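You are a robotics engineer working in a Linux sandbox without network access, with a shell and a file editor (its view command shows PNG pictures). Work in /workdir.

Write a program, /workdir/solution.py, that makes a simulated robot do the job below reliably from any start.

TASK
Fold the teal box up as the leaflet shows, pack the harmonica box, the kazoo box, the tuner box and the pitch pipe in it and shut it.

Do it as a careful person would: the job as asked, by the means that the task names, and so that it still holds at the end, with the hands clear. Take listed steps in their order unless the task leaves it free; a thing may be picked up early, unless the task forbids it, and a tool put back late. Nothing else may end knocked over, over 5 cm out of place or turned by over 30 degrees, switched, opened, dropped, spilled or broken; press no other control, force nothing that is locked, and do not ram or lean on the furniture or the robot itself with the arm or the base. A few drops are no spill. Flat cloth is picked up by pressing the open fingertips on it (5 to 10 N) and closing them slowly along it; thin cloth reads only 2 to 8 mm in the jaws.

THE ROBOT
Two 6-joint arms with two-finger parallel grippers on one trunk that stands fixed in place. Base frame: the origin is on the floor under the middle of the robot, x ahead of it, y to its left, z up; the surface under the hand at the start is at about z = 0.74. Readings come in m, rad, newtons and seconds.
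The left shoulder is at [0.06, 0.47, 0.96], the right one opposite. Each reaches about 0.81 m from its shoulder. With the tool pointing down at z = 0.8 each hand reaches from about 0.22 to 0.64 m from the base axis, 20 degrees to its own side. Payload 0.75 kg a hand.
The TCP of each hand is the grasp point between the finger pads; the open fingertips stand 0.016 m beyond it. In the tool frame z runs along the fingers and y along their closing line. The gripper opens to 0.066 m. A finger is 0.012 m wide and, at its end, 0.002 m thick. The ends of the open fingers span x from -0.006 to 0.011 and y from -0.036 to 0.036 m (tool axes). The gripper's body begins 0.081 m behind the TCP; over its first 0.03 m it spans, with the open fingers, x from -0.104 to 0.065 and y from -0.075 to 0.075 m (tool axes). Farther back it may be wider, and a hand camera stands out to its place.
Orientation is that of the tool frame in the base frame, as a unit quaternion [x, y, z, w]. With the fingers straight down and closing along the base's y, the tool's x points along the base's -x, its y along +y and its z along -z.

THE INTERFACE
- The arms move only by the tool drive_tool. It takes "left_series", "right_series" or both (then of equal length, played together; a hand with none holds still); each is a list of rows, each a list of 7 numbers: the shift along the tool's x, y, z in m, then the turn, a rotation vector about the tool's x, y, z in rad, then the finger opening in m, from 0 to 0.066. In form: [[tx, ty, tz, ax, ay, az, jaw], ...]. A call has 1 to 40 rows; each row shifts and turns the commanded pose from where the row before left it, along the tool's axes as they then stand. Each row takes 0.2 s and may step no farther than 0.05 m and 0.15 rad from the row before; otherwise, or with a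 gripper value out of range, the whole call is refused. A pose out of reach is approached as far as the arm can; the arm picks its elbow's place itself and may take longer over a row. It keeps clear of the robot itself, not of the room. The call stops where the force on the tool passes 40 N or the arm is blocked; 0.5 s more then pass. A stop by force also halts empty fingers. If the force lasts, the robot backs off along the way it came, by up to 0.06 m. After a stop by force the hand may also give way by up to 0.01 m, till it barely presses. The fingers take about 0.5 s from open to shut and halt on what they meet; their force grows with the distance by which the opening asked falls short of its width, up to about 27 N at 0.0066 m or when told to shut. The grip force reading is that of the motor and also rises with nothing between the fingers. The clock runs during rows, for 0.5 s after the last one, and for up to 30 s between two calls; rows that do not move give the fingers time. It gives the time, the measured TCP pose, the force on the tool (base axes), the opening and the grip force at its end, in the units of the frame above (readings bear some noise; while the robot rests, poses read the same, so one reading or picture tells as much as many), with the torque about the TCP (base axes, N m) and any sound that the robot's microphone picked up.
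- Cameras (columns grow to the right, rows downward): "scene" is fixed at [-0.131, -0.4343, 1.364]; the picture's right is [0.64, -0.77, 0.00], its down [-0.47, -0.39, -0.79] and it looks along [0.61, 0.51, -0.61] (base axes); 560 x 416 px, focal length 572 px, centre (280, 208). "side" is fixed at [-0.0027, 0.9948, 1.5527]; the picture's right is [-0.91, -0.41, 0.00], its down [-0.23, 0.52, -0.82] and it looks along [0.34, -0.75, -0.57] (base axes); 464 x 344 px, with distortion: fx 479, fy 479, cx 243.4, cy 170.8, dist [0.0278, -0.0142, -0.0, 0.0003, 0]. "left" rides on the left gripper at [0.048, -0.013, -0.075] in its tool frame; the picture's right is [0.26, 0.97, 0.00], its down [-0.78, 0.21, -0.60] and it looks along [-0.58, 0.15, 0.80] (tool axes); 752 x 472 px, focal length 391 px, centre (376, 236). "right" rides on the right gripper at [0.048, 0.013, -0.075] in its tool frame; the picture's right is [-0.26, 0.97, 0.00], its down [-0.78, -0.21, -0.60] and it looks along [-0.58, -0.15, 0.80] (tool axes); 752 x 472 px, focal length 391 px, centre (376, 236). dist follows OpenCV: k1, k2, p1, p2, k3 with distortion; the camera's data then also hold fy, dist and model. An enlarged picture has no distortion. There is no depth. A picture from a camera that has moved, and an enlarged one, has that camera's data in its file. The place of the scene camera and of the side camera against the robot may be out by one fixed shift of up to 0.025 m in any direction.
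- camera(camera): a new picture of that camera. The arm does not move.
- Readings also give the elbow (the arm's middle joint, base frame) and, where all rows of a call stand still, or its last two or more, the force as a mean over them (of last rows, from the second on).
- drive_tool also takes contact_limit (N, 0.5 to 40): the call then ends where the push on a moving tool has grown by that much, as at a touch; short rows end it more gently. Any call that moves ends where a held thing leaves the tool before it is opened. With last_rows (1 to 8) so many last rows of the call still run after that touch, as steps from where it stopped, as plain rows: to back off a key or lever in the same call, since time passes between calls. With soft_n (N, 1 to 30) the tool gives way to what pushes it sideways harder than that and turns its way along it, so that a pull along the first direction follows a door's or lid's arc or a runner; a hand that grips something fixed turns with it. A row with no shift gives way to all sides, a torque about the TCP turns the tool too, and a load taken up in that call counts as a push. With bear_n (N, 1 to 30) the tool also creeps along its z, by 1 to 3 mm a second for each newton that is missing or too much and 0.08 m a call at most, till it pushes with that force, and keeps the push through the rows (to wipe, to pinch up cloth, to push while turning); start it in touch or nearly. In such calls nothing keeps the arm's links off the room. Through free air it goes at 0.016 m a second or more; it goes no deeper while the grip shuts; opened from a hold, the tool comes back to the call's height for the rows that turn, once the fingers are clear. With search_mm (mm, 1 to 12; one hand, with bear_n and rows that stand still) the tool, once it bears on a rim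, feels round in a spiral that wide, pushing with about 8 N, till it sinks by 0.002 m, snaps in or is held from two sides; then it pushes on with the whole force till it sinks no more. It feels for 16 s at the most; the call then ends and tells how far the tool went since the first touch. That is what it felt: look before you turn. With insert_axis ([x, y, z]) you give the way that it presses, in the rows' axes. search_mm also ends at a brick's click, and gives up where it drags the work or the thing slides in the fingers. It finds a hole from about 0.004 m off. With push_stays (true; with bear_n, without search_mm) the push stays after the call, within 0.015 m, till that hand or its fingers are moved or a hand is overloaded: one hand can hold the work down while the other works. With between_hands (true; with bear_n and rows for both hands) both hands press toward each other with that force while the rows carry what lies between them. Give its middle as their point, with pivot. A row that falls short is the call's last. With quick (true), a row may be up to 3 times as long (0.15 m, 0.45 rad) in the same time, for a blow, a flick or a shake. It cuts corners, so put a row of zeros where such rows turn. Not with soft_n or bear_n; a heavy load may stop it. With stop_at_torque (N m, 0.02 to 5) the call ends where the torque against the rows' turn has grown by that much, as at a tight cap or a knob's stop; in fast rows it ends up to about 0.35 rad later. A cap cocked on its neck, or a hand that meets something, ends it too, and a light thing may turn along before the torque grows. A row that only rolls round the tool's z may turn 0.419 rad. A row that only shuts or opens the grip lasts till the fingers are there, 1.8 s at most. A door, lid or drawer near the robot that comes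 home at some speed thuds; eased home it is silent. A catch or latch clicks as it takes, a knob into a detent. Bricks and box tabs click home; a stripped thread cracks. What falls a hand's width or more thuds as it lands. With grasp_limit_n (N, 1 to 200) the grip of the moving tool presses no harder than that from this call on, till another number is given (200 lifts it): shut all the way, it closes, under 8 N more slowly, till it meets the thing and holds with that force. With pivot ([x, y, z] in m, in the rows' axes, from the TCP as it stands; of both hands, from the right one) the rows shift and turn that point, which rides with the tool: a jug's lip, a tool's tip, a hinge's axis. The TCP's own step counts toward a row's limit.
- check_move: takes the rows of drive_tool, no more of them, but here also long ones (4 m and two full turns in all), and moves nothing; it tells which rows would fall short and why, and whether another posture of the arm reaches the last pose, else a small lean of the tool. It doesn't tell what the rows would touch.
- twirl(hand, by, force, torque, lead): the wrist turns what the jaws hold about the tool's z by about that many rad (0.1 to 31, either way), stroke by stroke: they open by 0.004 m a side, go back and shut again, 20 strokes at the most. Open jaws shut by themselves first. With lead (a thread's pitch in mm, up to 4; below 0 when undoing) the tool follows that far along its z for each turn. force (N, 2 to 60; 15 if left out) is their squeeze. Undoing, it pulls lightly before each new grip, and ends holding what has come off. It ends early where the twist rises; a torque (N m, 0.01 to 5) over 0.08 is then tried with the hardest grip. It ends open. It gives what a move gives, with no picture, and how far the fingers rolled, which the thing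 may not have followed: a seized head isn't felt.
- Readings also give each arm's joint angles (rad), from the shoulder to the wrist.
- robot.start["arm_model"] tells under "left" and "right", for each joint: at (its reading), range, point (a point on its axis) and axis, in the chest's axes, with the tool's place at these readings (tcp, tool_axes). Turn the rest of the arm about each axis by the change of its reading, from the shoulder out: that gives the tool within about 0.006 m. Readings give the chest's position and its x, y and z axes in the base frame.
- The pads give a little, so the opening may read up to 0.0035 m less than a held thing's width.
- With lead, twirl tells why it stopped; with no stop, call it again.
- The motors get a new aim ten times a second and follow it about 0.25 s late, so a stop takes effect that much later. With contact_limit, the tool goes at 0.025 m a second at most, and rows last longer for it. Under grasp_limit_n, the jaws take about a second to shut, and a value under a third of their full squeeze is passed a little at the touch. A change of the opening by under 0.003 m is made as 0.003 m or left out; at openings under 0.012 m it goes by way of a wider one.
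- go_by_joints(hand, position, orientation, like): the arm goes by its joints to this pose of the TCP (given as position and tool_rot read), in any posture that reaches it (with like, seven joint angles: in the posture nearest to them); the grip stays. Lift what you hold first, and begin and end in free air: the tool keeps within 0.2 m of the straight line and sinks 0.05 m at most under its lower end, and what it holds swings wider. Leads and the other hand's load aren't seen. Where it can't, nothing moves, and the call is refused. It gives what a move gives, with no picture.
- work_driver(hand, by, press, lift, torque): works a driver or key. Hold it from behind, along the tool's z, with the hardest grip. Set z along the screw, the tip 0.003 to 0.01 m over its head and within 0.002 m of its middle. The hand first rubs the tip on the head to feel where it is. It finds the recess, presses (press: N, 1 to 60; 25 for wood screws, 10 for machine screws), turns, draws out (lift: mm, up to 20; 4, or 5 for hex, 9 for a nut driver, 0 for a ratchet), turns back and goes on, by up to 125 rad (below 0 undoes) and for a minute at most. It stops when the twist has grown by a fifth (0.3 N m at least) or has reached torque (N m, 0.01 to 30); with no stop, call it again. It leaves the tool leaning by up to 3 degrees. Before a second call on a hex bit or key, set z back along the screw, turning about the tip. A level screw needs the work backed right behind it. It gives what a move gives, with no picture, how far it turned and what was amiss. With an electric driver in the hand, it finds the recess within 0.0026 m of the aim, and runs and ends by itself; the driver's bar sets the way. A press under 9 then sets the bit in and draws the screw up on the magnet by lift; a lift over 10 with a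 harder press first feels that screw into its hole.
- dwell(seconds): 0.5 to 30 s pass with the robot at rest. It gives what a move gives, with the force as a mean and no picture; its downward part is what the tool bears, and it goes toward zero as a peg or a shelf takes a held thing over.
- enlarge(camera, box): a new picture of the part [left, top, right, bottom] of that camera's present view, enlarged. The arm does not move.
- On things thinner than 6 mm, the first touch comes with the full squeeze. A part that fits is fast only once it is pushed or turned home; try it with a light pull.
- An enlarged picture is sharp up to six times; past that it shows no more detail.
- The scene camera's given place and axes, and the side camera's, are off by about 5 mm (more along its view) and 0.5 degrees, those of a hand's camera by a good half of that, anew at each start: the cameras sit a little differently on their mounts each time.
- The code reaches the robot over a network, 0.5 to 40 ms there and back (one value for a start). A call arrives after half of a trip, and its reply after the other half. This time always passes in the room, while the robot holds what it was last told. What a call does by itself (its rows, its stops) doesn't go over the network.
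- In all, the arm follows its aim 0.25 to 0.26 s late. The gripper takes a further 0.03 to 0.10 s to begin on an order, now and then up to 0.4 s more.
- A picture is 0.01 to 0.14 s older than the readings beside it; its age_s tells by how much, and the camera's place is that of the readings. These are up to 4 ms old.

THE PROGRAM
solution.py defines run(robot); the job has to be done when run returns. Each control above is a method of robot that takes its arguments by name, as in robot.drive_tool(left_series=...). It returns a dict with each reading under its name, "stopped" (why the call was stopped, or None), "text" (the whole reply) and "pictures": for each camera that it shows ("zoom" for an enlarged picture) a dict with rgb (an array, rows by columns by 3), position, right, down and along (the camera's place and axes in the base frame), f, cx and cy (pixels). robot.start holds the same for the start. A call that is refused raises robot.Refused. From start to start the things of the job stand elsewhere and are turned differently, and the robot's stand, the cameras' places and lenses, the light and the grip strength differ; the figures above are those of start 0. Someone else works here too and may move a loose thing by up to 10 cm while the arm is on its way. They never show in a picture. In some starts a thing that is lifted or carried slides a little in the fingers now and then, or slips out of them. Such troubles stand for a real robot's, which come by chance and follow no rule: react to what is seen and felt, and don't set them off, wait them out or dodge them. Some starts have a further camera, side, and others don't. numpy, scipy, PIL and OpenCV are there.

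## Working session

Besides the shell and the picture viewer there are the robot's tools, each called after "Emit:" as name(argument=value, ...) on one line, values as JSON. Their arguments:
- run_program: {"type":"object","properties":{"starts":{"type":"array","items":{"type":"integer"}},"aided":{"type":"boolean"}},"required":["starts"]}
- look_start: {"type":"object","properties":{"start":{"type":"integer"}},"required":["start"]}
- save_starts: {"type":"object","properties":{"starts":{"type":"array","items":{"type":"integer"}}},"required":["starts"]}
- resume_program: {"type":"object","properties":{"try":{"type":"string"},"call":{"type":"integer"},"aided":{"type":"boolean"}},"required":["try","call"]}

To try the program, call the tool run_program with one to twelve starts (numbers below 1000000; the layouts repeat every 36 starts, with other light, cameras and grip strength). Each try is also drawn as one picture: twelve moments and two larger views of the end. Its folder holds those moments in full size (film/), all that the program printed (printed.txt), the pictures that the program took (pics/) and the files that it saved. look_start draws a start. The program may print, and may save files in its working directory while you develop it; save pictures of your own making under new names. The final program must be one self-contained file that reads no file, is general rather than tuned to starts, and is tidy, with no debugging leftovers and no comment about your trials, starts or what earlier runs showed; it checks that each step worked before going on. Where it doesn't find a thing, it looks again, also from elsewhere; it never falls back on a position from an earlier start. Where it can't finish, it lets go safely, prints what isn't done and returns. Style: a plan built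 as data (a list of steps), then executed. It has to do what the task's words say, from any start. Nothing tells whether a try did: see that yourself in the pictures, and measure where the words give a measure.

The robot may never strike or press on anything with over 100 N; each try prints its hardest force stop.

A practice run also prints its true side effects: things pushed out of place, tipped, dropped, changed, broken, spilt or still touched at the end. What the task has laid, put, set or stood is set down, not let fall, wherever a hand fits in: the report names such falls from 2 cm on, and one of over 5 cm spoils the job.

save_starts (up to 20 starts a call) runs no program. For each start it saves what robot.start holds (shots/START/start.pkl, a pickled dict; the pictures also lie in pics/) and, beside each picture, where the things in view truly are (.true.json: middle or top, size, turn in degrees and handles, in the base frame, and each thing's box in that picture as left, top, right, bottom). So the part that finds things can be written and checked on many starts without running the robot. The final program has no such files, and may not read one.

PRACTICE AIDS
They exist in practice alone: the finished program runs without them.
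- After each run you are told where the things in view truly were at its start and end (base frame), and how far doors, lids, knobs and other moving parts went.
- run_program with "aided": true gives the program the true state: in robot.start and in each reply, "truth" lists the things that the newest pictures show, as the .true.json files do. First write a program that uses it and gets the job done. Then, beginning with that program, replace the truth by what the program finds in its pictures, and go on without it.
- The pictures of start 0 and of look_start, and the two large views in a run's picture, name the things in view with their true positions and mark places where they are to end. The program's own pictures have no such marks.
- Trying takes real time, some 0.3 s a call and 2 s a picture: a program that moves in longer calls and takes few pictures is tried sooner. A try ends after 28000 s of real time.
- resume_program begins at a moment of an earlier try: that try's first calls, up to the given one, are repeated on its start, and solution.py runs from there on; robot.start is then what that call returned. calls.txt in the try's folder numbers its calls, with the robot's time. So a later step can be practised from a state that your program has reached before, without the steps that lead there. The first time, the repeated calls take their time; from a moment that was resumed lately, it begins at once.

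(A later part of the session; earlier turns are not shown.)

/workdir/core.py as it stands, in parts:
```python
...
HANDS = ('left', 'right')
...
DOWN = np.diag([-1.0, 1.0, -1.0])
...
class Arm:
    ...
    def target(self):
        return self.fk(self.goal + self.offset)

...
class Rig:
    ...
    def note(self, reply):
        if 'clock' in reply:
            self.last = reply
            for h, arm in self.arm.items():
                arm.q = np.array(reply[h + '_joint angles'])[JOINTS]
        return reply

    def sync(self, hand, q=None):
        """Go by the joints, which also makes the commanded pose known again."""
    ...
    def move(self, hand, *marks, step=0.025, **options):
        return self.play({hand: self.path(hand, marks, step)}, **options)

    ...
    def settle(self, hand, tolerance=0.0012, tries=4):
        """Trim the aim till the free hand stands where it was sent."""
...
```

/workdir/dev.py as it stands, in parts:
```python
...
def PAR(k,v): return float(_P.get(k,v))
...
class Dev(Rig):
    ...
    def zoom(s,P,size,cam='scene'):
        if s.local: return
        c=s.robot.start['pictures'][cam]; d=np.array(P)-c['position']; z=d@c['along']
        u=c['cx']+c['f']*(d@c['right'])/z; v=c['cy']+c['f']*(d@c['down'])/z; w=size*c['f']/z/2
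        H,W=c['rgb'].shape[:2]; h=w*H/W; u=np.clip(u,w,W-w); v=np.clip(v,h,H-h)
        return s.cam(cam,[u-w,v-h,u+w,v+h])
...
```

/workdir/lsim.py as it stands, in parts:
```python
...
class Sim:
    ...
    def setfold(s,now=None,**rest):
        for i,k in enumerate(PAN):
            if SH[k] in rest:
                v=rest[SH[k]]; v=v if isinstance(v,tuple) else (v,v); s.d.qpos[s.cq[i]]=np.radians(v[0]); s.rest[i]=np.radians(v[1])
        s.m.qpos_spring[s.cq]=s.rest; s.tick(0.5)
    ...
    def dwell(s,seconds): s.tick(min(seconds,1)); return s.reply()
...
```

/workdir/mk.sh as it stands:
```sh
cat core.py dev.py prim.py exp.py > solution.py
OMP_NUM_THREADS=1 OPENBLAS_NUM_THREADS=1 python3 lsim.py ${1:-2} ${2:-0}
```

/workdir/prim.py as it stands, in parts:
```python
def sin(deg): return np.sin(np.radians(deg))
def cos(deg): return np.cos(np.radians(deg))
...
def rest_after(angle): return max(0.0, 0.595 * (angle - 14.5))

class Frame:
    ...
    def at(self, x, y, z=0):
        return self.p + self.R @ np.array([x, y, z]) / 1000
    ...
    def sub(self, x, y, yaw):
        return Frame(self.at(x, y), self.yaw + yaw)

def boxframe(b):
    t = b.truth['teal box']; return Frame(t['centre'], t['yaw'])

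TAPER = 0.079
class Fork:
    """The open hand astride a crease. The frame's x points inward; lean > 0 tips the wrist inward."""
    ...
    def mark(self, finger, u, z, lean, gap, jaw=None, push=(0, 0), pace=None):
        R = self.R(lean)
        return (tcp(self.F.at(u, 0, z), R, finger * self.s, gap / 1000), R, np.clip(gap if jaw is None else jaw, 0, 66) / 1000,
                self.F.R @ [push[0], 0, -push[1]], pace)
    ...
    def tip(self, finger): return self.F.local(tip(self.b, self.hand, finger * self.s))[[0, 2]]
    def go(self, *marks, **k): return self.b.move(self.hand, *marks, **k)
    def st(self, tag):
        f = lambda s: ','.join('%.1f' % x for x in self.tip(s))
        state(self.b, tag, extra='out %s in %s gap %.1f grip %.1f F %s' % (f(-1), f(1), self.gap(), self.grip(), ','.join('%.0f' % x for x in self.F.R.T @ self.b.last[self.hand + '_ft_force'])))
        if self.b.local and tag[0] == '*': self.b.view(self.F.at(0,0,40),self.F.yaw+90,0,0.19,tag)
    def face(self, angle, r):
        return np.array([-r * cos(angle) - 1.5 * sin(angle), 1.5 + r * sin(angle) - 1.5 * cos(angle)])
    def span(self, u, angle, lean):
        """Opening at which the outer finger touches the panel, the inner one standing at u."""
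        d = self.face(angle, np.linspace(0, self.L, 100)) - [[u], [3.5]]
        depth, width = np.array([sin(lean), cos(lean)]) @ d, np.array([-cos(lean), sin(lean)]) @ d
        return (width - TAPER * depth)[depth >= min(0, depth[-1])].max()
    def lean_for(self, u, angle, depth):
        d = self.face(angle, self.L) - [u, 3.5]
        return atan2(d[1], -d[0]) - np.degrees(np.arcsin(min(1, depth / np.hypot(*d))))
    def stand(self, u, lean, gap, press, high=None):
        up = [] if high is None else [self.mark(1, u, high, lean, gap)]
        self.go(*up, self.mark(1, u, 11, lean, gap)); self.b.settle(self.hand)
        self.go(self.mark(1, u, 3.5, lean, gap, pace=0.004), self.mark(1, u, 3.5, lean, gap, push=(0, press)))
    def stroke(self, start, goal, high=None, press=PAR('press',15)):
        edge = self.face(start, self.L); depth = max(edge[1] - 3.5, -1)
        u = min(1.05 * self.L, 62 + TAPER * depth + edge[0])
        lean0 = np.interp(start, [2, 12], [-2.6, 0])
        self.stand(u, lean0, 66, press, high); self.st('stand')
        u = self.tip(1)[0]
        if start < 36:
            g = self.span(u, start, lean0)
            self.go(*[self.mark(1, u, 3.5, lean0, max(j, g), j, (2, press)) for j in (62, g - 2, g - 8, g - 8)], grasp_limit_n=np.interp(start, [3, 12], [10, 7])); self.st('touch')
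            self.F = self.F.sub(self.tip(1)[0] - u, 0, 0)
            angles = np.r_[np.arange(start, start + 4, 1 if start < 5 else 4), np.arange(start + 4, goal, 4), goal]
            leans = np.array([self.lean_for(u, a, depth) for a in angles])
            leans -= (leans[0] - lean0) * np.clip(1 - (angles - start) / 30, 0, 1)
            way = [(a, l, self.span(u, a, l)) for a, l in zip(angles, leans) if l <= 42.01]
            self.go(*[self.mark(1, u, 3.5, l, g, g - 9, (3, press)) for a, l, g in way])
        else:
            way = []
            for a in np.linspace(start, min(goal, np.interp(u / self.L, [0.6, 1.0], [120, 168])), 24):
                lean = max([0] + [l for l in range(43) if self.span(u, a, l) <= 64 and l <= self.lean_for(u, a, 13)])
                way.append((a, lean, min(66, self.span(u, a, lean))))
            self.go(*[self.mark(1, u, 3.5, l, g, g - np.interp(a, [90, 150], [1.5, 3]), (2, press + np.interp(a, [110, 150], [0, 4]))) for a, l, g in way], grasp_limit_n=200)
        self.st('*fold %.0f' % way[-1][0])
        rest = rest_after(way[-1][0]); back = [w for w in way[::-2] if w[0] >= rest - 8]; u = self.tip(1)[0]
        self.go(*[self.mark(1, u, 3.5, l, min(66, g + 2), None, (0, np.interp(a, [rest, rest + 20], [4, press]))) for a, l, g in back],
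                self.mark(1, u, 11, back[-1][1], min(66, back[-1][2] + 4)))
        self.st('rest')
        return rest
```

```bash
cd /workdir && python3 - <<'EOF'
p=open('/workdir/prim.py').read()
p=p.replace("u = min(1.05 * self.L, 62 + TAPER * depth + edge[0])","u = min(1.05 * self.L, 61 + edge[0])").replace("if start < 36:","if start < PAR('m2',22):")
i=p.index("            way = []\n"); j=p.index("        self.st('*fold")
p=p[:i]+'''            way = []; goal = min(goal, np.interp(u / self.L, [0.35, 0.6, 1.0], [88, 120, 168]))
            end = self.face(min(goal, 127), self.L) - [u, 3.5]; deep = min(depth, max(13, end @ [sin(42), cos(42)]))
            for a in np.linspace(start, goal, 24):
                lean = max([0] + [l for l in np.arange(0, 42.1, 0.5) if self.span(u, a, l) <= 63 and (a > 127 or l <= self.lean_for(u, a, deep))])
                if a > 127 or self.lean_for(u, a, deep) < 45: way.append((a, lean, min(66, self.span(u, a, lean))))
            self.go(*[self.mark(1, u, 3.5, l, g, g - np.interp(a, [90, 150], [PAR('lead',2), 3]), (2, press + np.interp(a, [60, 150], [0, 5]))) for a, l, g in way], grasp_limit_n=PAR('lim',12))
'''+p[j:]
open('/workdir/prim.py','w').write(p)
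EOF
cat > exp.py <<'EOF'
def run(robot):
    b=Dev(robot)
    for h in HANDS: b.sync(h)
    A=lambda:Fork(b,'left',boxframe(b).sub(-96.5,0,0),1)
    now=lambda:b.truth['teal box left side']['now']
    A().stroke(0,33,high=70)
    for k in range(7):
        A().stroke(now(),165)
        if now()>86: break
    b.move('left',(b.arm['left'].target()[0]+[0,0,0.06],None,0.066))
    b.move('left',([0.35,0.2,0.95],DOWN,0.066))
    b.zoom(boxframe(b).at(-96,0,30),0.3)
    b.note(robot.dwell(seconds=30)); A().st('30s')
EOF
sh mk.sh | grep -v -e stand -e touch
```

```text
#7 *fold 33 box 394,103,18  LS=34 out -40.3,27.3 in 11.0,3.8 gap 56.4 grip 10.0 F -7,14,25
#8 rest box 395,104,18  LS=11 out -55.2,10.4 in 8.3,9.6 gap 63.5 grip 0.0 F 3,-12,-9
#13 *fold 63 box 395,104,18  LS=63 out -27.4,38.2 in 11.2,4.3 gap 51.4 grip 7.3 F -11,16,24
#14 rest box 396,105,18  LS=29 out -52.5,20.2 in 11.1,9.9 gap 64.4 grip 0.0 F 4,-12,-9
#17 *fold 91 box 399,105,18  LS=82 out -17.4,34.1 in 15.7,4.2 gap 44.6 grip 2.6 F -13,18,26
#18 rest box 400,106,18  LS=40 out -42.7,21.6 in 14.7,12.7 gap 58.1 grip 0.0 F 4,-12,-9
#23 *fold 105 box 406,108,18  LS=89 out -10.8,30.1 in 17.2,4.1 gap 38.2 grip 1.8 F -14,19,28
#24 rest box 409,109,18  LS=45 out -44.0,18.3 in 18.2,10.0 gap 62.8 grip 0.0 F 4,-12,-9
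#28 *fold 110 box 423,114,18  LS=81 out -9.0,28.7 in 17.1,4.2 gap 35.8 grip 8.2 F -16,20,30
#29 rest box 423,115,18  LS=45 out -45.8,19.0 in 14.1,8.8 gap 60.8 grip 0.0 F 4,-13,-9
#32 *fold 108 box 422,114,18  LS=105 out -5.5,28.1 in 20.3,4.3 gap 35.1 grip 6.3 F -16,21,30
#33 rest box 424,114,18  LS=54 out -41.5,20.4 in 17.9,10.3 gap 60.2 grip 0.0 F 5,-13,-9
STOP force 40
#37 *fold 123 box 443,120,18  LS=84 out -2.9,28.7 in 20.8,7.1 gap 32.1 grip 12.0 F 0,1,-1
#38 rest box 445,120,18  LS=54 out -44.4,22.6 in 20.4,10.1 gap 66.0 grip 0.0 F 5,-13,-9
STOP force 40
#41 *fold 128 box 451,123,18  LS=104 out -1.6,26.0 in 17.9,7.8 gap 26.7 grip 5.6 F 1,-4,-1
#42 rest box 455,124,18  LS=62 out -37.6,19.2 in 26.4,4.6 gap 65.7 grip 0.0 F 6,-13,-9
#45 30s box 455,124,18  LS=62 out 12.2,188.1 in 32.6,188.3 gap 66.0 grip 0.0 F 5,-10,0
sim 98s real 23s
```

```bash
cd /workdir && cp exp.py exp_side.py && cat > exp.py <<'EOF'
def run(robot):
    b=Dev(robot)
    for h in HANDS: b.sync(h)
    robot.setfold(LS=PAR('a',45)); b.note(robot.dwell(seconds=1))
    A=lambda:Fork(b,'left',boxframe(b).sub(-96.5,0,0),1)
    now=lambda:b.truth['teal box left side']['now']
    robot.trace=1
    A().stroke(now(),165,high=90)
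EOF
sh mk.sh | grep -e table -e '#' | cut -c1-150 | sed -n '3,30p;/#/p' | uniq
```

```text
  row 4 t8.5 LS=45 gap 66.0 table=16.3,2.3 base/leftf1=15.7,1.1
  row 0 t9.2 LS=47 gap 57.8 table=15.9,3.8 base/leftf1=15.4,13.9
  row 1 t9.4 LS=49 gap 57.8 table=20.8,5.0 base/leftf1=21.1,18.9 LS/leftf-1=0.9,0.9
  row 2 t9.6 LS=51 gap 57.7 table=16.0,3.4 base/leftf1=16.1,1.6 LS/leftf-1=0.7,0.7
  row 3 t9.8 LS=53 gap 57.7 table=16.2,3.6 base/leftf1=16.5,1.6 LS/leftf-1=0.9,0.9
  row 4 t10.1 LS=54 gap 57.7 table=15.6,5.2 base/leftf1=16.2,1.7 LS/leftf-1=1.1,1.1
  row 5 t10.3 LS=57 gap 55.0 table=16.3,4.0 base/leftf1=11.7,2.8 LS/leftf-1=5.8,3.6
  row 6 t10.5 LS=60 gap 54.2 table=16.7,4.2 base/leftf1=15.5,2.1 LS/leftf-1=3.2,3.2
  row 7 t10.7 LS=62 gap 53.8 table=15.9,5.5 base/leftf1=17.1,1.1 LS/leftf-1=2.0,2.0
  row 8 t10.9 LS=63 gap 53.7 table=17.2,4.2 base/leftf1=18.3,1.5 LS/leftf-1=2.0,2.0
  row 9 t11.1 LS=65 gap 51.5 table=17.6,4.1 base/leftf1=11.2,3.8 LS/leftf-1=7.7,4.8
  row 10 t11.3 LS=68 gap 50.7 table=16.0,3.8 base/leftf1=14.9,1.8 LS/leftf-1=4.6,4.6
  row 11 t11.5 LS=70 gap 50.1 table=17.7,4.4 base/leftf1=19.1,1.7 LS/leftf-1=2.9,2.9
  row 12 t11.7 LS=72 gap 50.0 table=18.2,4.9 base/leftf1=19.6,1.8 LS/leftf-1=3.0,3.0
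  row 13 t11.9 LS=72 gap 47.3 table=18.0,5.1 base/leftf1=12.2,3.6 LS/leftf-1=8.1,5.5
  row 14 t12.1 LS=74 gap 46.7 table=18.3,5.2 base/leftf1=15.4,2.9 LS/leftf-1=6.2,5.3
  row 15 t12.3 LS=76 gap 46.0 table=18.8,4.7 base/leftf1=19.4,3.6 LS/leftf-1=4.0,4.0
  row 16 t12.5 LS=79 gap 44.6 table=17.3,6.1 base/leftf1=7.9,4.3 LS/leftf-1=10.9,7.4
  row 17 t12.7 LS=81 gap 44.0 table=17.6,6.0 base/leftf1=11.3,3.5 LS/leftf-1=9.1,7.8
  row 18 t12.9 LS=83 gap 43.4 table=18.1,5.0 base/leftf1=14.9,4.1 LS/leftf-1=7.2,5.9
  row 19 t13.1 LS=77 gap 40.3 table=19.1,6.2 base/leftf1=10.3,3.9 LS/leftf-1=10.7,3.7
  row 20 t13.3 LS=79 gap 40.0 table=19.9,6.0 base/leftf1=11.9,2.5 LS/leftf-1=10.1,2.5
  row 21 t13.5 LS=81 gap 39.7 table=20.1,6.5 base/leftf1=13.4,2.0 LS/leftf-1=9.4,1.8
  row 22 t13.7 LS=76 gap 37.2 table=20.6,6.1 base/leftf1=4.0,3.5 LS/leftf1=4.8,1.9 LS/leftf-1=15.7,7.2
  row 23 t13.9 LS=77 gap 37.2 table=21.9,6.6 base/leftf1=7.3,2.6 LS/leftf1=6.0,2.0 LS/leftf-1=16.3,5.9
  row 0 t14.6 LS=78 gap 37.0 table=17.1,1.9 base/leftf1=6.6,3.1 LS/leftf1=6.0,6.0 LS/leftf-1=12.0,5.9
  row 1 t14.8 LS=69 gap 40.5 table=17.3,2.3 base/leftf1=16.6,5.9 LS/leftf-1=3.6,2.8
  row 2 t15.0 LS=66 gap 40.6 table=16.6,2.6 base/leftf1=15.8,6.0 LS/leftf-1=3.4,2.8
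#6 stand box 399,105,18  LS=45 out -41.7,2.9 in 24.2,3.2 gap 65.9 grip 0.0 F -0,1,25
#7 *fold 107 box 413,111,19  LS=78 out -10.7,29.2 in 16.8,4.2 gap 37.1 grip 7.5 F -14,19,28
#8 rest box 413,111,18  LS=45 out -47.0,17.4 in 13.9,10.3 gap 61.3 grip 0.0 F 3,-12,-9
```

```bash
cd /workdir && python3 - <<'EOF'
p=open('/workdir/prim.py').read()
p=p.replace("if start < PAR('m2',22):","if start < PAR('m2',50):")
p=p.replace("            self.go(*[self.mark(1, u, 3.5, l, g, g - np.interp(a, [90, 150], [PAR('lead',2), 3])","            self.go(*[self.mark(1, u, 3.5, l, g, g - np.interp(a, [90, 150], [PAR('lead',0), 3])")
p=p.replace("self.span(u, a, l) <= 63","self.span(u, a, l) <= 65").replace("self.lean_for(u, a, deep) < 45: way","self.lean_for(u, a, deep) < 45 or a > 95: way")
open('/workdir/prim.py','w').write(p)
EOF
sed -i 's/robot.trace=1/robot.trace=PAR("tr",0)/' exp.py
for a in 45 55 62 67 77; do PAR="a=$a" sh mk.sh | grep -e fold -e rest -e STOP; done;  PAR="a=67 tr=2" sh mk.sh | grep -e table | cut -c1-150 | sed -n '3,16p'
```

```text
#8 *fold 153 box 399,106,18  LS=127 out 8.6,14.0 in 20.0,4.0 gap 15.2 grip 7.0 F -14,18,27
#9 rest box 399,106,18  LS=67 out -27.8,26.5 in 15.9,10.1 gap 46.7 grip 0.0 F 5,-13,-10
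#7 *fold 123 box 417,112,19  LS=80 out -5.4,29.4 in 21.0,4.4 gap 36.4 grip 12.0 F -17,21,31
#8 rest box 417,112,18  LS=55 out -45.5,23.5 in 19.2,10.2 gap 66.0 grip 0.0 F 4,-13,-9
#7 *fold 136 box 399,106,18  LS=128 out 13.4,20.4 in 31.2,4.2 gap 24.1 grip 6.3 F -13,18,29
#8 rest box 399,106,18  LS=68 out -33.9,29.3 in 29.3,10.4 gap 66.0 grip 0.0 F 5,-12,-9
#7 *fold 145 box 399,106,18  LS=129 out 15.2,21.8 in 33.0,5.2 gap 24.3 grip 9.1 F -15,20,31
#8 rest box 400,106,19  LS=68 out -32.1,29.3 in 31.1,10.4 gap 66.0 grip 0.0 F 5,-12,-9
STOP force 40
#7 *fold 165 box 398,105,18  LS=129 out 18.6,27.4 in 35.1,11.3 gap 23.0 grip 4.5 F -1,1,1
#8 rest box 399,105,19  LS=77 out -17.7,36.7 in 40.8,6.1 gap 66.0 grip 0.0 F 7,-14,-10
  row 0 t9.2 LS=67 gap 65.8 table=16.3,3.5 base/leftf1=15.8,14.3
  row 2 t9.6 LS=67 gap 65.4 table=16.7,3.8 base/leftf1=16.2,6.2
  row 4 t10.1 LS=72 gap 65.2 table=17.4,4.8 base/leftf1=17.9,7.7 LS/leftf-1=1.3,1.3
  row 6 t10.5 LS=79 gap 61.0 table=16.9,4.6 base/leftf1=17.3,3.5 LS/leftf-1=1.5,1.5
  row 8 t10.9 LS=86 gap 57.8 table=18.4,4.2 base/leftf1=16.2,2.5 LS/leftf-1=3.5,3.5
  row 10 t11.3 LS=92 gap 53.7 table=17.3,5.7 base/leftf1=17.2,1.9 LS/leftf-1=3.6,3.6
  row 12 t11.7 LS=98 gap 49.4 table=19.5,4.4 base/leftf1=14.7,3.4 LS/leftf-1=6.0,3.0
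  row 14 t12.1 LS=105 gap 44.6 table=19.8,4.6 base/leftf1=18.8,5.1 LS/leftf-1=5.5,4.9
  row 16 t12.5 LS=111 gap 39.7 table=18.4,6.3 base/leftf1=16.7,3.7 LS/leftf-1=6.7,5.3
  row 18 t12.9 LS=118 gap 34.5 table=18.7,6.2 base/leftf1=19.3,6.0 LS/leftf-1=7.3,7.3
  row 20 t13.3 LS=125 gap 29.5 table=21.2,5.2 base/leftf1=18.2,8.9 LS/leftf-1=9.0,8.9
  row 22 t13.7 LS=128 gap 26.9 table=21.5,4.8 base/leftf1=9.4,7.5 LS/leftf-1=13.0,7.3
  row 24 t14.1 LS=128 gap 24.2 table=22.3,7.4 LS/leftf-1=17.8,13.8
  row 0 t15.0 LS=128 gap 23.4 table=14.5,3.1 LS/leftf-1=9.9,9.9
```

```bash
cd /workdir && python3 - <<'EOF'
p=open('/workdir/prim.py').read()
i=p.index("    def stroke(")
p=p[:i]+'''    def stroke(self, start, goal, high=None, press=PAR('press',15)):
        edge = self.face(start, self.L); depth = max(edge[1] - 3.5, -1)
        lean0 = np.interp(start, [2, 12], [-2.6, 0])
        self.stand(61 + edge[0], lean0, 66, press, high); self.st('stand')
        u = self.tip(1)[0]
        g = self.span(u, start, lean0)
        self.go(*[self.mark(1, u, 3.5, lean0, max(j, g), j, (2, press)) for j in (62.9, g - 3, g - 6.1, g - 6.1)], grasp_limit_n=np.interp(start, [3, 12, 30], [10, 7, PAR('sq',6)])); self.st('touch')
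        self.F = self.F.sub(self.tip(1)[0] - u, 0, 0)
        angles = np.r_[np.arange(start, start + 4, 1 if start < 5 else 4), np.arange(start + 4, goal, 4), goal]
        leans = np.array([self.lean_for(u, a, depth) for a in angles])
        leans -= (leans[0] - lean0) * np.clip(1 - (angles - start) / 30, 0, 1)
        way = [(a, l, self.span(u, a, l)) for a, l in zip(angles, leans) if l <= 42.01 and a < l + 86]
        way = way[:1 + np.argmax([w[1] for w in way]) + 3] if len(way) == len(angles) else [w for w, a in zip(way, angles) if w[0] == a]
        self.go(*[self.mark(1, u, 3.5, l, g, g - np.interp(a, [70, 110], [8, 3]), (2, press + 0.1 * l)) for a, l, g in way])
        self.st('*fold %.0f' % way[-1][0])
        rest = rest_after(way[-1][0]); back = [w for w in way[::-2] if w[0] >= rest - 8]; u = self.tip(1)[0]
        self.go(*[self.mark(1, u, 3.5, l, min(66, g + 2), None, (0, np.interp(a, [rest, rest + 20], [4, press]))) for a, l, g in back],
                self.mark(1, u, 11, back[-1][1], min(66, back[-1][2] + 4)))
        self.st('rest')
        return rest
    def lay(self, start, goal, depth=12):
        """Take the panel by its edge, bear down on it and lay it over."""
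        r, edge = self.L - depth, self.face(start, self.L)
        def on(angle, lean, gap, jaw, push): return self.mark(-1, *self.face(angle, r), lean, gap, jaw, push)
        lean = max(-10, start - 86)
        self.go(self.mark(0, edge[0] + 3, self.L + 14, lean, 36), self.mark(0, self.face(start, r)[0] + 1.5, self.face(start, r)[1], lean, 30)); self.b.settle(self.hand)
        self.go(on(start, lean, 3, 0, (0, 0)), on(start, lean, 3, 0, (0, 0)), grasp_limit_n=200); self.st('*grip')
        def load(a): return (np.interp(a, [75, 100], [1, 4]), np.interp(a, [70, 95], [5, 15]))
        self.go(*[on(a, max(lean, a - 84), 2, 0, load(a)) for a in np.linspace(start, 126, 14)]); self.st('*swung')
        def slant(a): return min(42, np.degrees(np.arcsin(np.clip((self.face(a, r)[1] - 7) / 30, 0, 1))))
        self.go(*[on(126, 42, g, g, (5, 17)) for g in np.arange(6, 31, 4)]); self.st('*open')
        self.go(*[on(a, slant(a), 30, 30, (np.interp(a, [126, 160], [5, 2]), 17)) for a in np.linspace(126, goal, 10)]); self.st('*laid')
        rest = rest_after(goal)
        self.go(*[on(a, min(slant(a), max(0, a - 100)), 30, 30, (2, 17 * (a - rest) / (goal - rest))) for a in np.linspace(goal, rest, 10)], self.mark(0, 0, self.L + 14, 0, 30)); self.st('*rest')
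        return rest
'''
open('/workdir/prim.py','w').write(p)
EOF
cat > exp.py <<'EOF'
def run(robot):
    b=Dev(robot)
    for h in HANDS: b.sync(h)
    A=lambda:Fork(b,'left',boxframe(b).sub(-96.5,0,0),1)
    now=lambda:b.truth['teal box left side']['now']
    A().stroke(0,33,high=70)
    for k in range(5):
        A().stroke(now(),125)
        if now()>56: break
    A().lay(now(),150)
    A().lay(now(),165)
    b.move('left',(b.arm['left'].target()[0]+[0,0,0.06],None,0.066))
    b.move('left',([0.35,0.2,0.95],DOWN,0.066))
    b.zoom(boxframe(b).at(-96,0,30),0.3)
    b.note(robot.dwell(seconds=30)); A().st('30s')
EOF
sh mk.sh | grep -v -e stand -e touch
```

```text
#7 *fold 33 box 394,103,18  LS=34 out -40.3,27.2 in 11.2,3.8 gap 56.5 grip 10.0 F -7,14,27
#8 rest box 394,104,18  LS=11 out -55.0,10.4 in 8.5,9.6 gap 63.5 grip 0.0 F 3,-12,-9
#13 *fold 63 box 394,104,18  LS=65 out -25.8,39.1 in 14.4,4.2 gap 53.2 grip 7.3 F -10,16,29
#14 rest box 395,105,18  LS=29 out -49.3,20.2 in 14.3,10.0 gap 64.4 grip 0.0 F 4,-12,-9
#18 *fold 85 box 396,105,18  LS=87 out -15.9,32.7 in 18.3,4.2 gap 44.6 grip 5.7 F -10,17,28
#19 rest box 398,105,18  LS=43 out -42.3,18.0 in 19.7,11.8 gap 62.3 grip 0.0 F 4,-12,-9
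#24 *fold 125 box 398,105,18  LS=126 out 10.3,17.8 in 26.5,4.1 gap 21.1 grip 2.7 F -11,16,29
#25 rest box 400,105,18  LS=66 out -28.4,23.7 in 26.5,12.7 gap 56.0 grip 0.0 F 5,-13,-9
#28 *grip box 400,105,18  LS=70 out -14.2,34.3 in -10.6,34.9 gap 3.7 grip 22.0 F 1,-1,7
#29 *swung box 400,106,18  LS=128 out 21.0,30.2 in 22.8,28.6 gap 2.4 grip 22.0 F -12,16,23
#30 *open box 400,106,18  LS=127 out 21.0,30.2 in 44.6,9.1 gap 31.6 grip 6.6 F -14,18,24
#31 *laid box 400,106,18  LS=141 LF=-2 LB=-3 out 27.1,24.6 in 54.8,9.5 gap 31.6 grip 6.4 F 4,-11,7
#32 *rest box 430,117,19  LS=75 out -13.9,60.4 in 16.1,60.5 gap 30.0 grip 0.0 F 1,-2,-9
#35 *grip box 430,117,19  LS=76 out -9.8,35.9 in -7.4,36.3 gap 2.4 grip 22.0 F -0,-1,6
#36 *swung box 430,117,19  LS=129 out 21.3,29.7 in 23.1,28.1 gap 2.3 grip 22.0 F -15,19,23
#37 *open box 431,118,19  LS=128 out 21.1,30.2 in 44.5,9.0 gap 31.5 grip 6.2 F -17,20,24
#38 *laid box 431,118,19  LS=143 LF=-4 LB=-5 out 28.0,23.7 in 58.9,17.3 gap 31.5 grip 6.2 F 1,-7,17
#39 *rest box 465,133,19  LS=77 out -12.1,63.8 in 17.9,64.0 gap 30.0 grip 0.0 F 4,-13,-6
#42 30s box 465,133,19  LS=77 out -2.6,193.6 in 19.5,194.1 gap 66.0 grip 0.0 F 5,-10,0
sim 85s real 19s
```

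```bash
cd /workdir && ls && cat core.py
```

```text
an1.py
an2.py
an3.py
an4.py
an5.py
core.py
dev.py
exp.py
exp_side.py
fake.py
last.sh
lib0.py
lsim.py
mk.sh
mont.py
outl.py
pics
prim.py
rect.py
runs
shots
solution.py
start0
tmp
top.py
vis0.py
import numpy as np
from scipy.spatial.transform import Rotation as Rot

HANDS = ('left', 'right')
UP = np.array([0.0, 0.0, 1.0])
DOWN = np.diag([-1.0, 1.0, -1.0])
OPEN = 0.066
JOINTS = [0, 1, 3, 4, 5, 6]


def turn(v):
    v = np.asarray(v, float)
    a = np.sqrt(v @ v)
    if a < 1e-12:
        return np.eye(3)
    x, y, z = v / a
    K = np.array([[0, -z, y], [z, 0, -x], [-y, x, 0]])
    return np.eye(3) + np.sin(a) * K + (1 - np.cos(a)) * K @ K


def turn_of(R):
    return Rot.from_matrix(R).as_rotvec()


def unit(v):
    v = np.asarray(v, float)
    return v / np.linalg.norm(v)


def Rx(deg):
    return turn([np.radians(deg), 0, 0])


def Ry(deg):
    return turn([0, np.radians(deg), 0])


def Rz(deg):
    return turn([0, 0, np.radians(deg)])


class Unreachable(Exception):
    pass


class Arm:
    """Kinematics of one arm, and the aims that bring it to a pose in spite of its friction."""
    GIVE = np.array([6.5, 3.6, 4.2, 15, 15, 50]) / 1000
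    MAX_REACH = 0.596

    def __init__(self, name, start):
        model, chest = start['arm_model'][name], np.array(start['chest position'])
        self.name = name
        self.q0 = np.array(model['at'])[JOINTS]
        self.points = np.array(model['point'])[JOINTS] + chest
        self.axes = np.array([unit(model['axis'][j]) for j in JOINTS])
        self.limits = np.array(model['range'])[JOINTS]
        self.p0 = np.array(model['tcp']) + chest
        self.R0 = Rot.from_matrix(np.array(model['tool_axes']).T).as_matrix()
        self.shoulder = self.points[1]
        self.offset = np.zeros(6)
        self.q = self.q0.copy()
        self.goal = self.q0.copy()
        self.aim = self.fk(self.q0)
        self.sense = np.zeros(6)
        self.trim = np.zeros(6)
        self.push = np.zeros(3)
        self.jaw = self.jaw_sent = OPEN

    def chain(self, q):
        R, t, axes, points = np.eye(3), np.zeros(3), [], []
        for axis, point, angle in zip(self.axes, self.points, q - self.q0):
            axes.append(R @ axis)
            points.append(R @ point + t)
            r = turn(axis * angle)
            t, R = t + R @ (point - r @ point), R @ r
        return R @ self.p0 + t, R @ self.R0, np.array(axes), np.array(points)

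    def fk(self, q):
        return self.chain(q)[:2]

    def jacobian(self, q):
        p, R, axes, points = self.chain(q)
        return p, R, np.vstack([np.cross(axes, p - points).T, axes.T])

    def ik(self, p, R, q):
        if np.linalg.norm(p - 0.2 * R[:, 2] - self.shoulder) > self.MAX_REACH:
            raise Unreachable('%s arm: too far' % self.name)
        q = np.array(q, float)
        for _ in range(60):
            p1, R1, J = self.jacobian(q)
            e = np.r_[p - p1, turn_of(R @ R1.T)]
            if np.abs(e).max() < 2e-5:
                if (q < self.limits[:, 0] + 0.04).any() or (q > self.limits[:, 1] - 0.04).any():
                    raise Unreachable('%s arm: joint at its end %s' % (self.name, q))
                return q
            d = np.linalg.solve(J.T @ J + 1e-6 * np.eye(6), J.T @ e)
            q += d * min(1, 0.3 / np.abs(d).max())
        raise Unreachable('%s arm: no posture' % self.name)

    def pose(self):
        return self.fk(self.q + self.offset)

    def target(self):
        return self.fk(self.goal + self.offset)

    def lag(self, q):
        """Middle and half width of the band in which each joint comes to rest beside its aim."""
        p, R, axes, points = self.chain(q)
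        masses = [(0.8, 0.3 * points[1] + 0.7 * points[2]), (0.9, points[3]), (0.7, p - 0.11 * R[:, 2])]
        load = sum(9.81 * m * np.linalg.norm((c - self.shoulder)[:2]) for m, c in masses)
        half = 0.00205 * load
        return np.array([0, 0.004 + half, 0.008, 0, 0, 0]), np.array([0.002, half, 0.008, 0.003, 0.004, 0.0035])

    def row(self, q, jaw, push):
        """The row that takes the joints on to q while the tool pushes with the force push."""
        self.sense = np.clip(self.sense + (q - self.goal) / 0.002, -1, 1)
        self.goal, self.jaw, self.push = q, jaw, push
        middle, half = self.lag(q)
        aim = q - middle + half * self.sense + self.trim + self.GIVE * (self.jacobian(q)[2][:3].T @ push)
        (p0, R0), (p1, R1) = self.aim, self.fk(aim)
        self.aim = p1, R1
        if abs(jaw - self.jaw_sent) >= 0.003 or jaw in (0, OPEN):
            self.jaw_sent = jaw
        return [float(x) for x in np.r_[R0.T @ (p1 - p0), turn_of(R0.T @ R1), self.jaw_sent]]


class Rig:
    def __init__(self, robot):
        self.robot = robot
        self.arm = {h: Arm(h, robot.start) for h in HANDS}
        self.note(robot.start)

    def note(self, reply):
        if 'clock' in reply:
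            self.last = reply
            for h, arm in self.arm.items():
                arm.q = np.array(reply[h + '_joint angles'])[JOINTS]
        return reply

    def sync(self, hand, q=None):
        """Go by the joints, which also makes the commanded pose known again."""
        arm = self.arm[hand]
        q = arm.q if q is None else q
        p, R = arm.fk(q)
        self.note(self.robot.go_by_joints(hand=hand, position=p.tolist(), orientation=Rot.from_matrix(R).as_quat().tolist(),
                                          like=np.insert(q, 2, 0.0).tolist()))
        arm.aim, arm.goal, arm.trim, arm.push = (p, R), arm.q.copy(), np.zeros(6), np.zeros(3)

    def path(self, hand, marks, step=0.025):
        """Joint rows through marks, each (position, rotation, jaw, push); None keeps a value."""
        arm = self.arm[hand]
        (p0, R0), jaw0, push0, q, rows = arm.target(), arm.jaw, arm.push, arm.goal, []
        for mark in marks:
            mark = tuple(mark) + (None,) * (5 - len(mark))
            p, R, jaw, push, pace = (a if m is None else m for m, a in zip(mark, (p0, R0, jaw0, push0, step)))
            p, push, w = np.asarray(p, float), np.asarray(push, float), turn_of(R @ R0.T)
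            n = max(1, int(np.ceil(max(np.linalg.norm(p - p0) / pace, np.linalg.norm(w) / min(0.1, pace * 10),
                                       np.linalg.norm(push - push0) / 6))))
            for u in np.arange(1, n + 1) / n:
                q = arm.ik(p0 + (p - p0) * u, turn(w * u) @ R0, q + arm.offset) - arm.offset
                rows.append((q, jaw0 + (jaw - jaw0) * u, push0 + (push - push0) * u))
            p0, R0, jaw0, push0 = p, R, jaw, push
        return rows

    def play(self, paths, **options):
        n = max(len(rows) for rows in paths.values())
        for i in range(0, n, 40):
            before = {h: dict(vars(self.arm[h])) for h in paths}
            series = {h + '_series': [self.arm[h].row(*rows[min(k, len(rows) - 1)]) for k in range(i, min(n, i + 40))]
                      for h, rows in paths.items()}
            verdict = self.robot.check_move(**series)['text']
            if 'short' in verdict:
                for h in paths:
                    vars(self.arm[h]).update(before[h])
                raise Unreachable(verdict)
            reply = self.note(self.robot.drive_tool(**series, **options))
            if reply['stopped']:
                for h in paths:
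                    arm = self.arm[h]
                    arm.aim = arm.fk(arm.q - arm.lag(arm.q)[0])
                    arm.goal, arm.trim, arm.push = arm.q.copy(), np.zeros(6), np.zeros(3)
                return reply['stopped']

    def move(self, hand, *marks, step=0.025, **options):
        return self.play({hand: self.path(hand, marks, step)}, **options)

    def both(self, left, right, step=0.025):
        return self.play({'left': self.path('left', left, step), 'right': self.path('right', right, step)})

    def settle(self, hand, tolerance=0.0012, tries=4):
        """Trim the aim till the free hand stands where it was sent."""
        arm = self.arm[hand]
        goal = arm.goal.copy()
        for _ in range(tries):
            miss = arm.target()[0] - arm.pose()[0]
            if np.linalg.norm(miss) < tolerance:
                break
            d = goal - arm.q
            d[:3] = np.linalg.solve(arm.jacobian(arm.q)[2][:3, :3], miss)
            d[3:] = 0
            middle, half = arm.lag(goal)
            onward = np.where(np.abs(d) > 0.0012, np.sign(d), arm.sense)
            arm.trim = np.clip(arm.trim + np.where(onward * arm.sense > 0, 0.9, 0.6) * d, -0.02, 0.02)
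            arm.sense = onward
            self.play({hand: [(goal, arm.jaw, arm.push)]})
```

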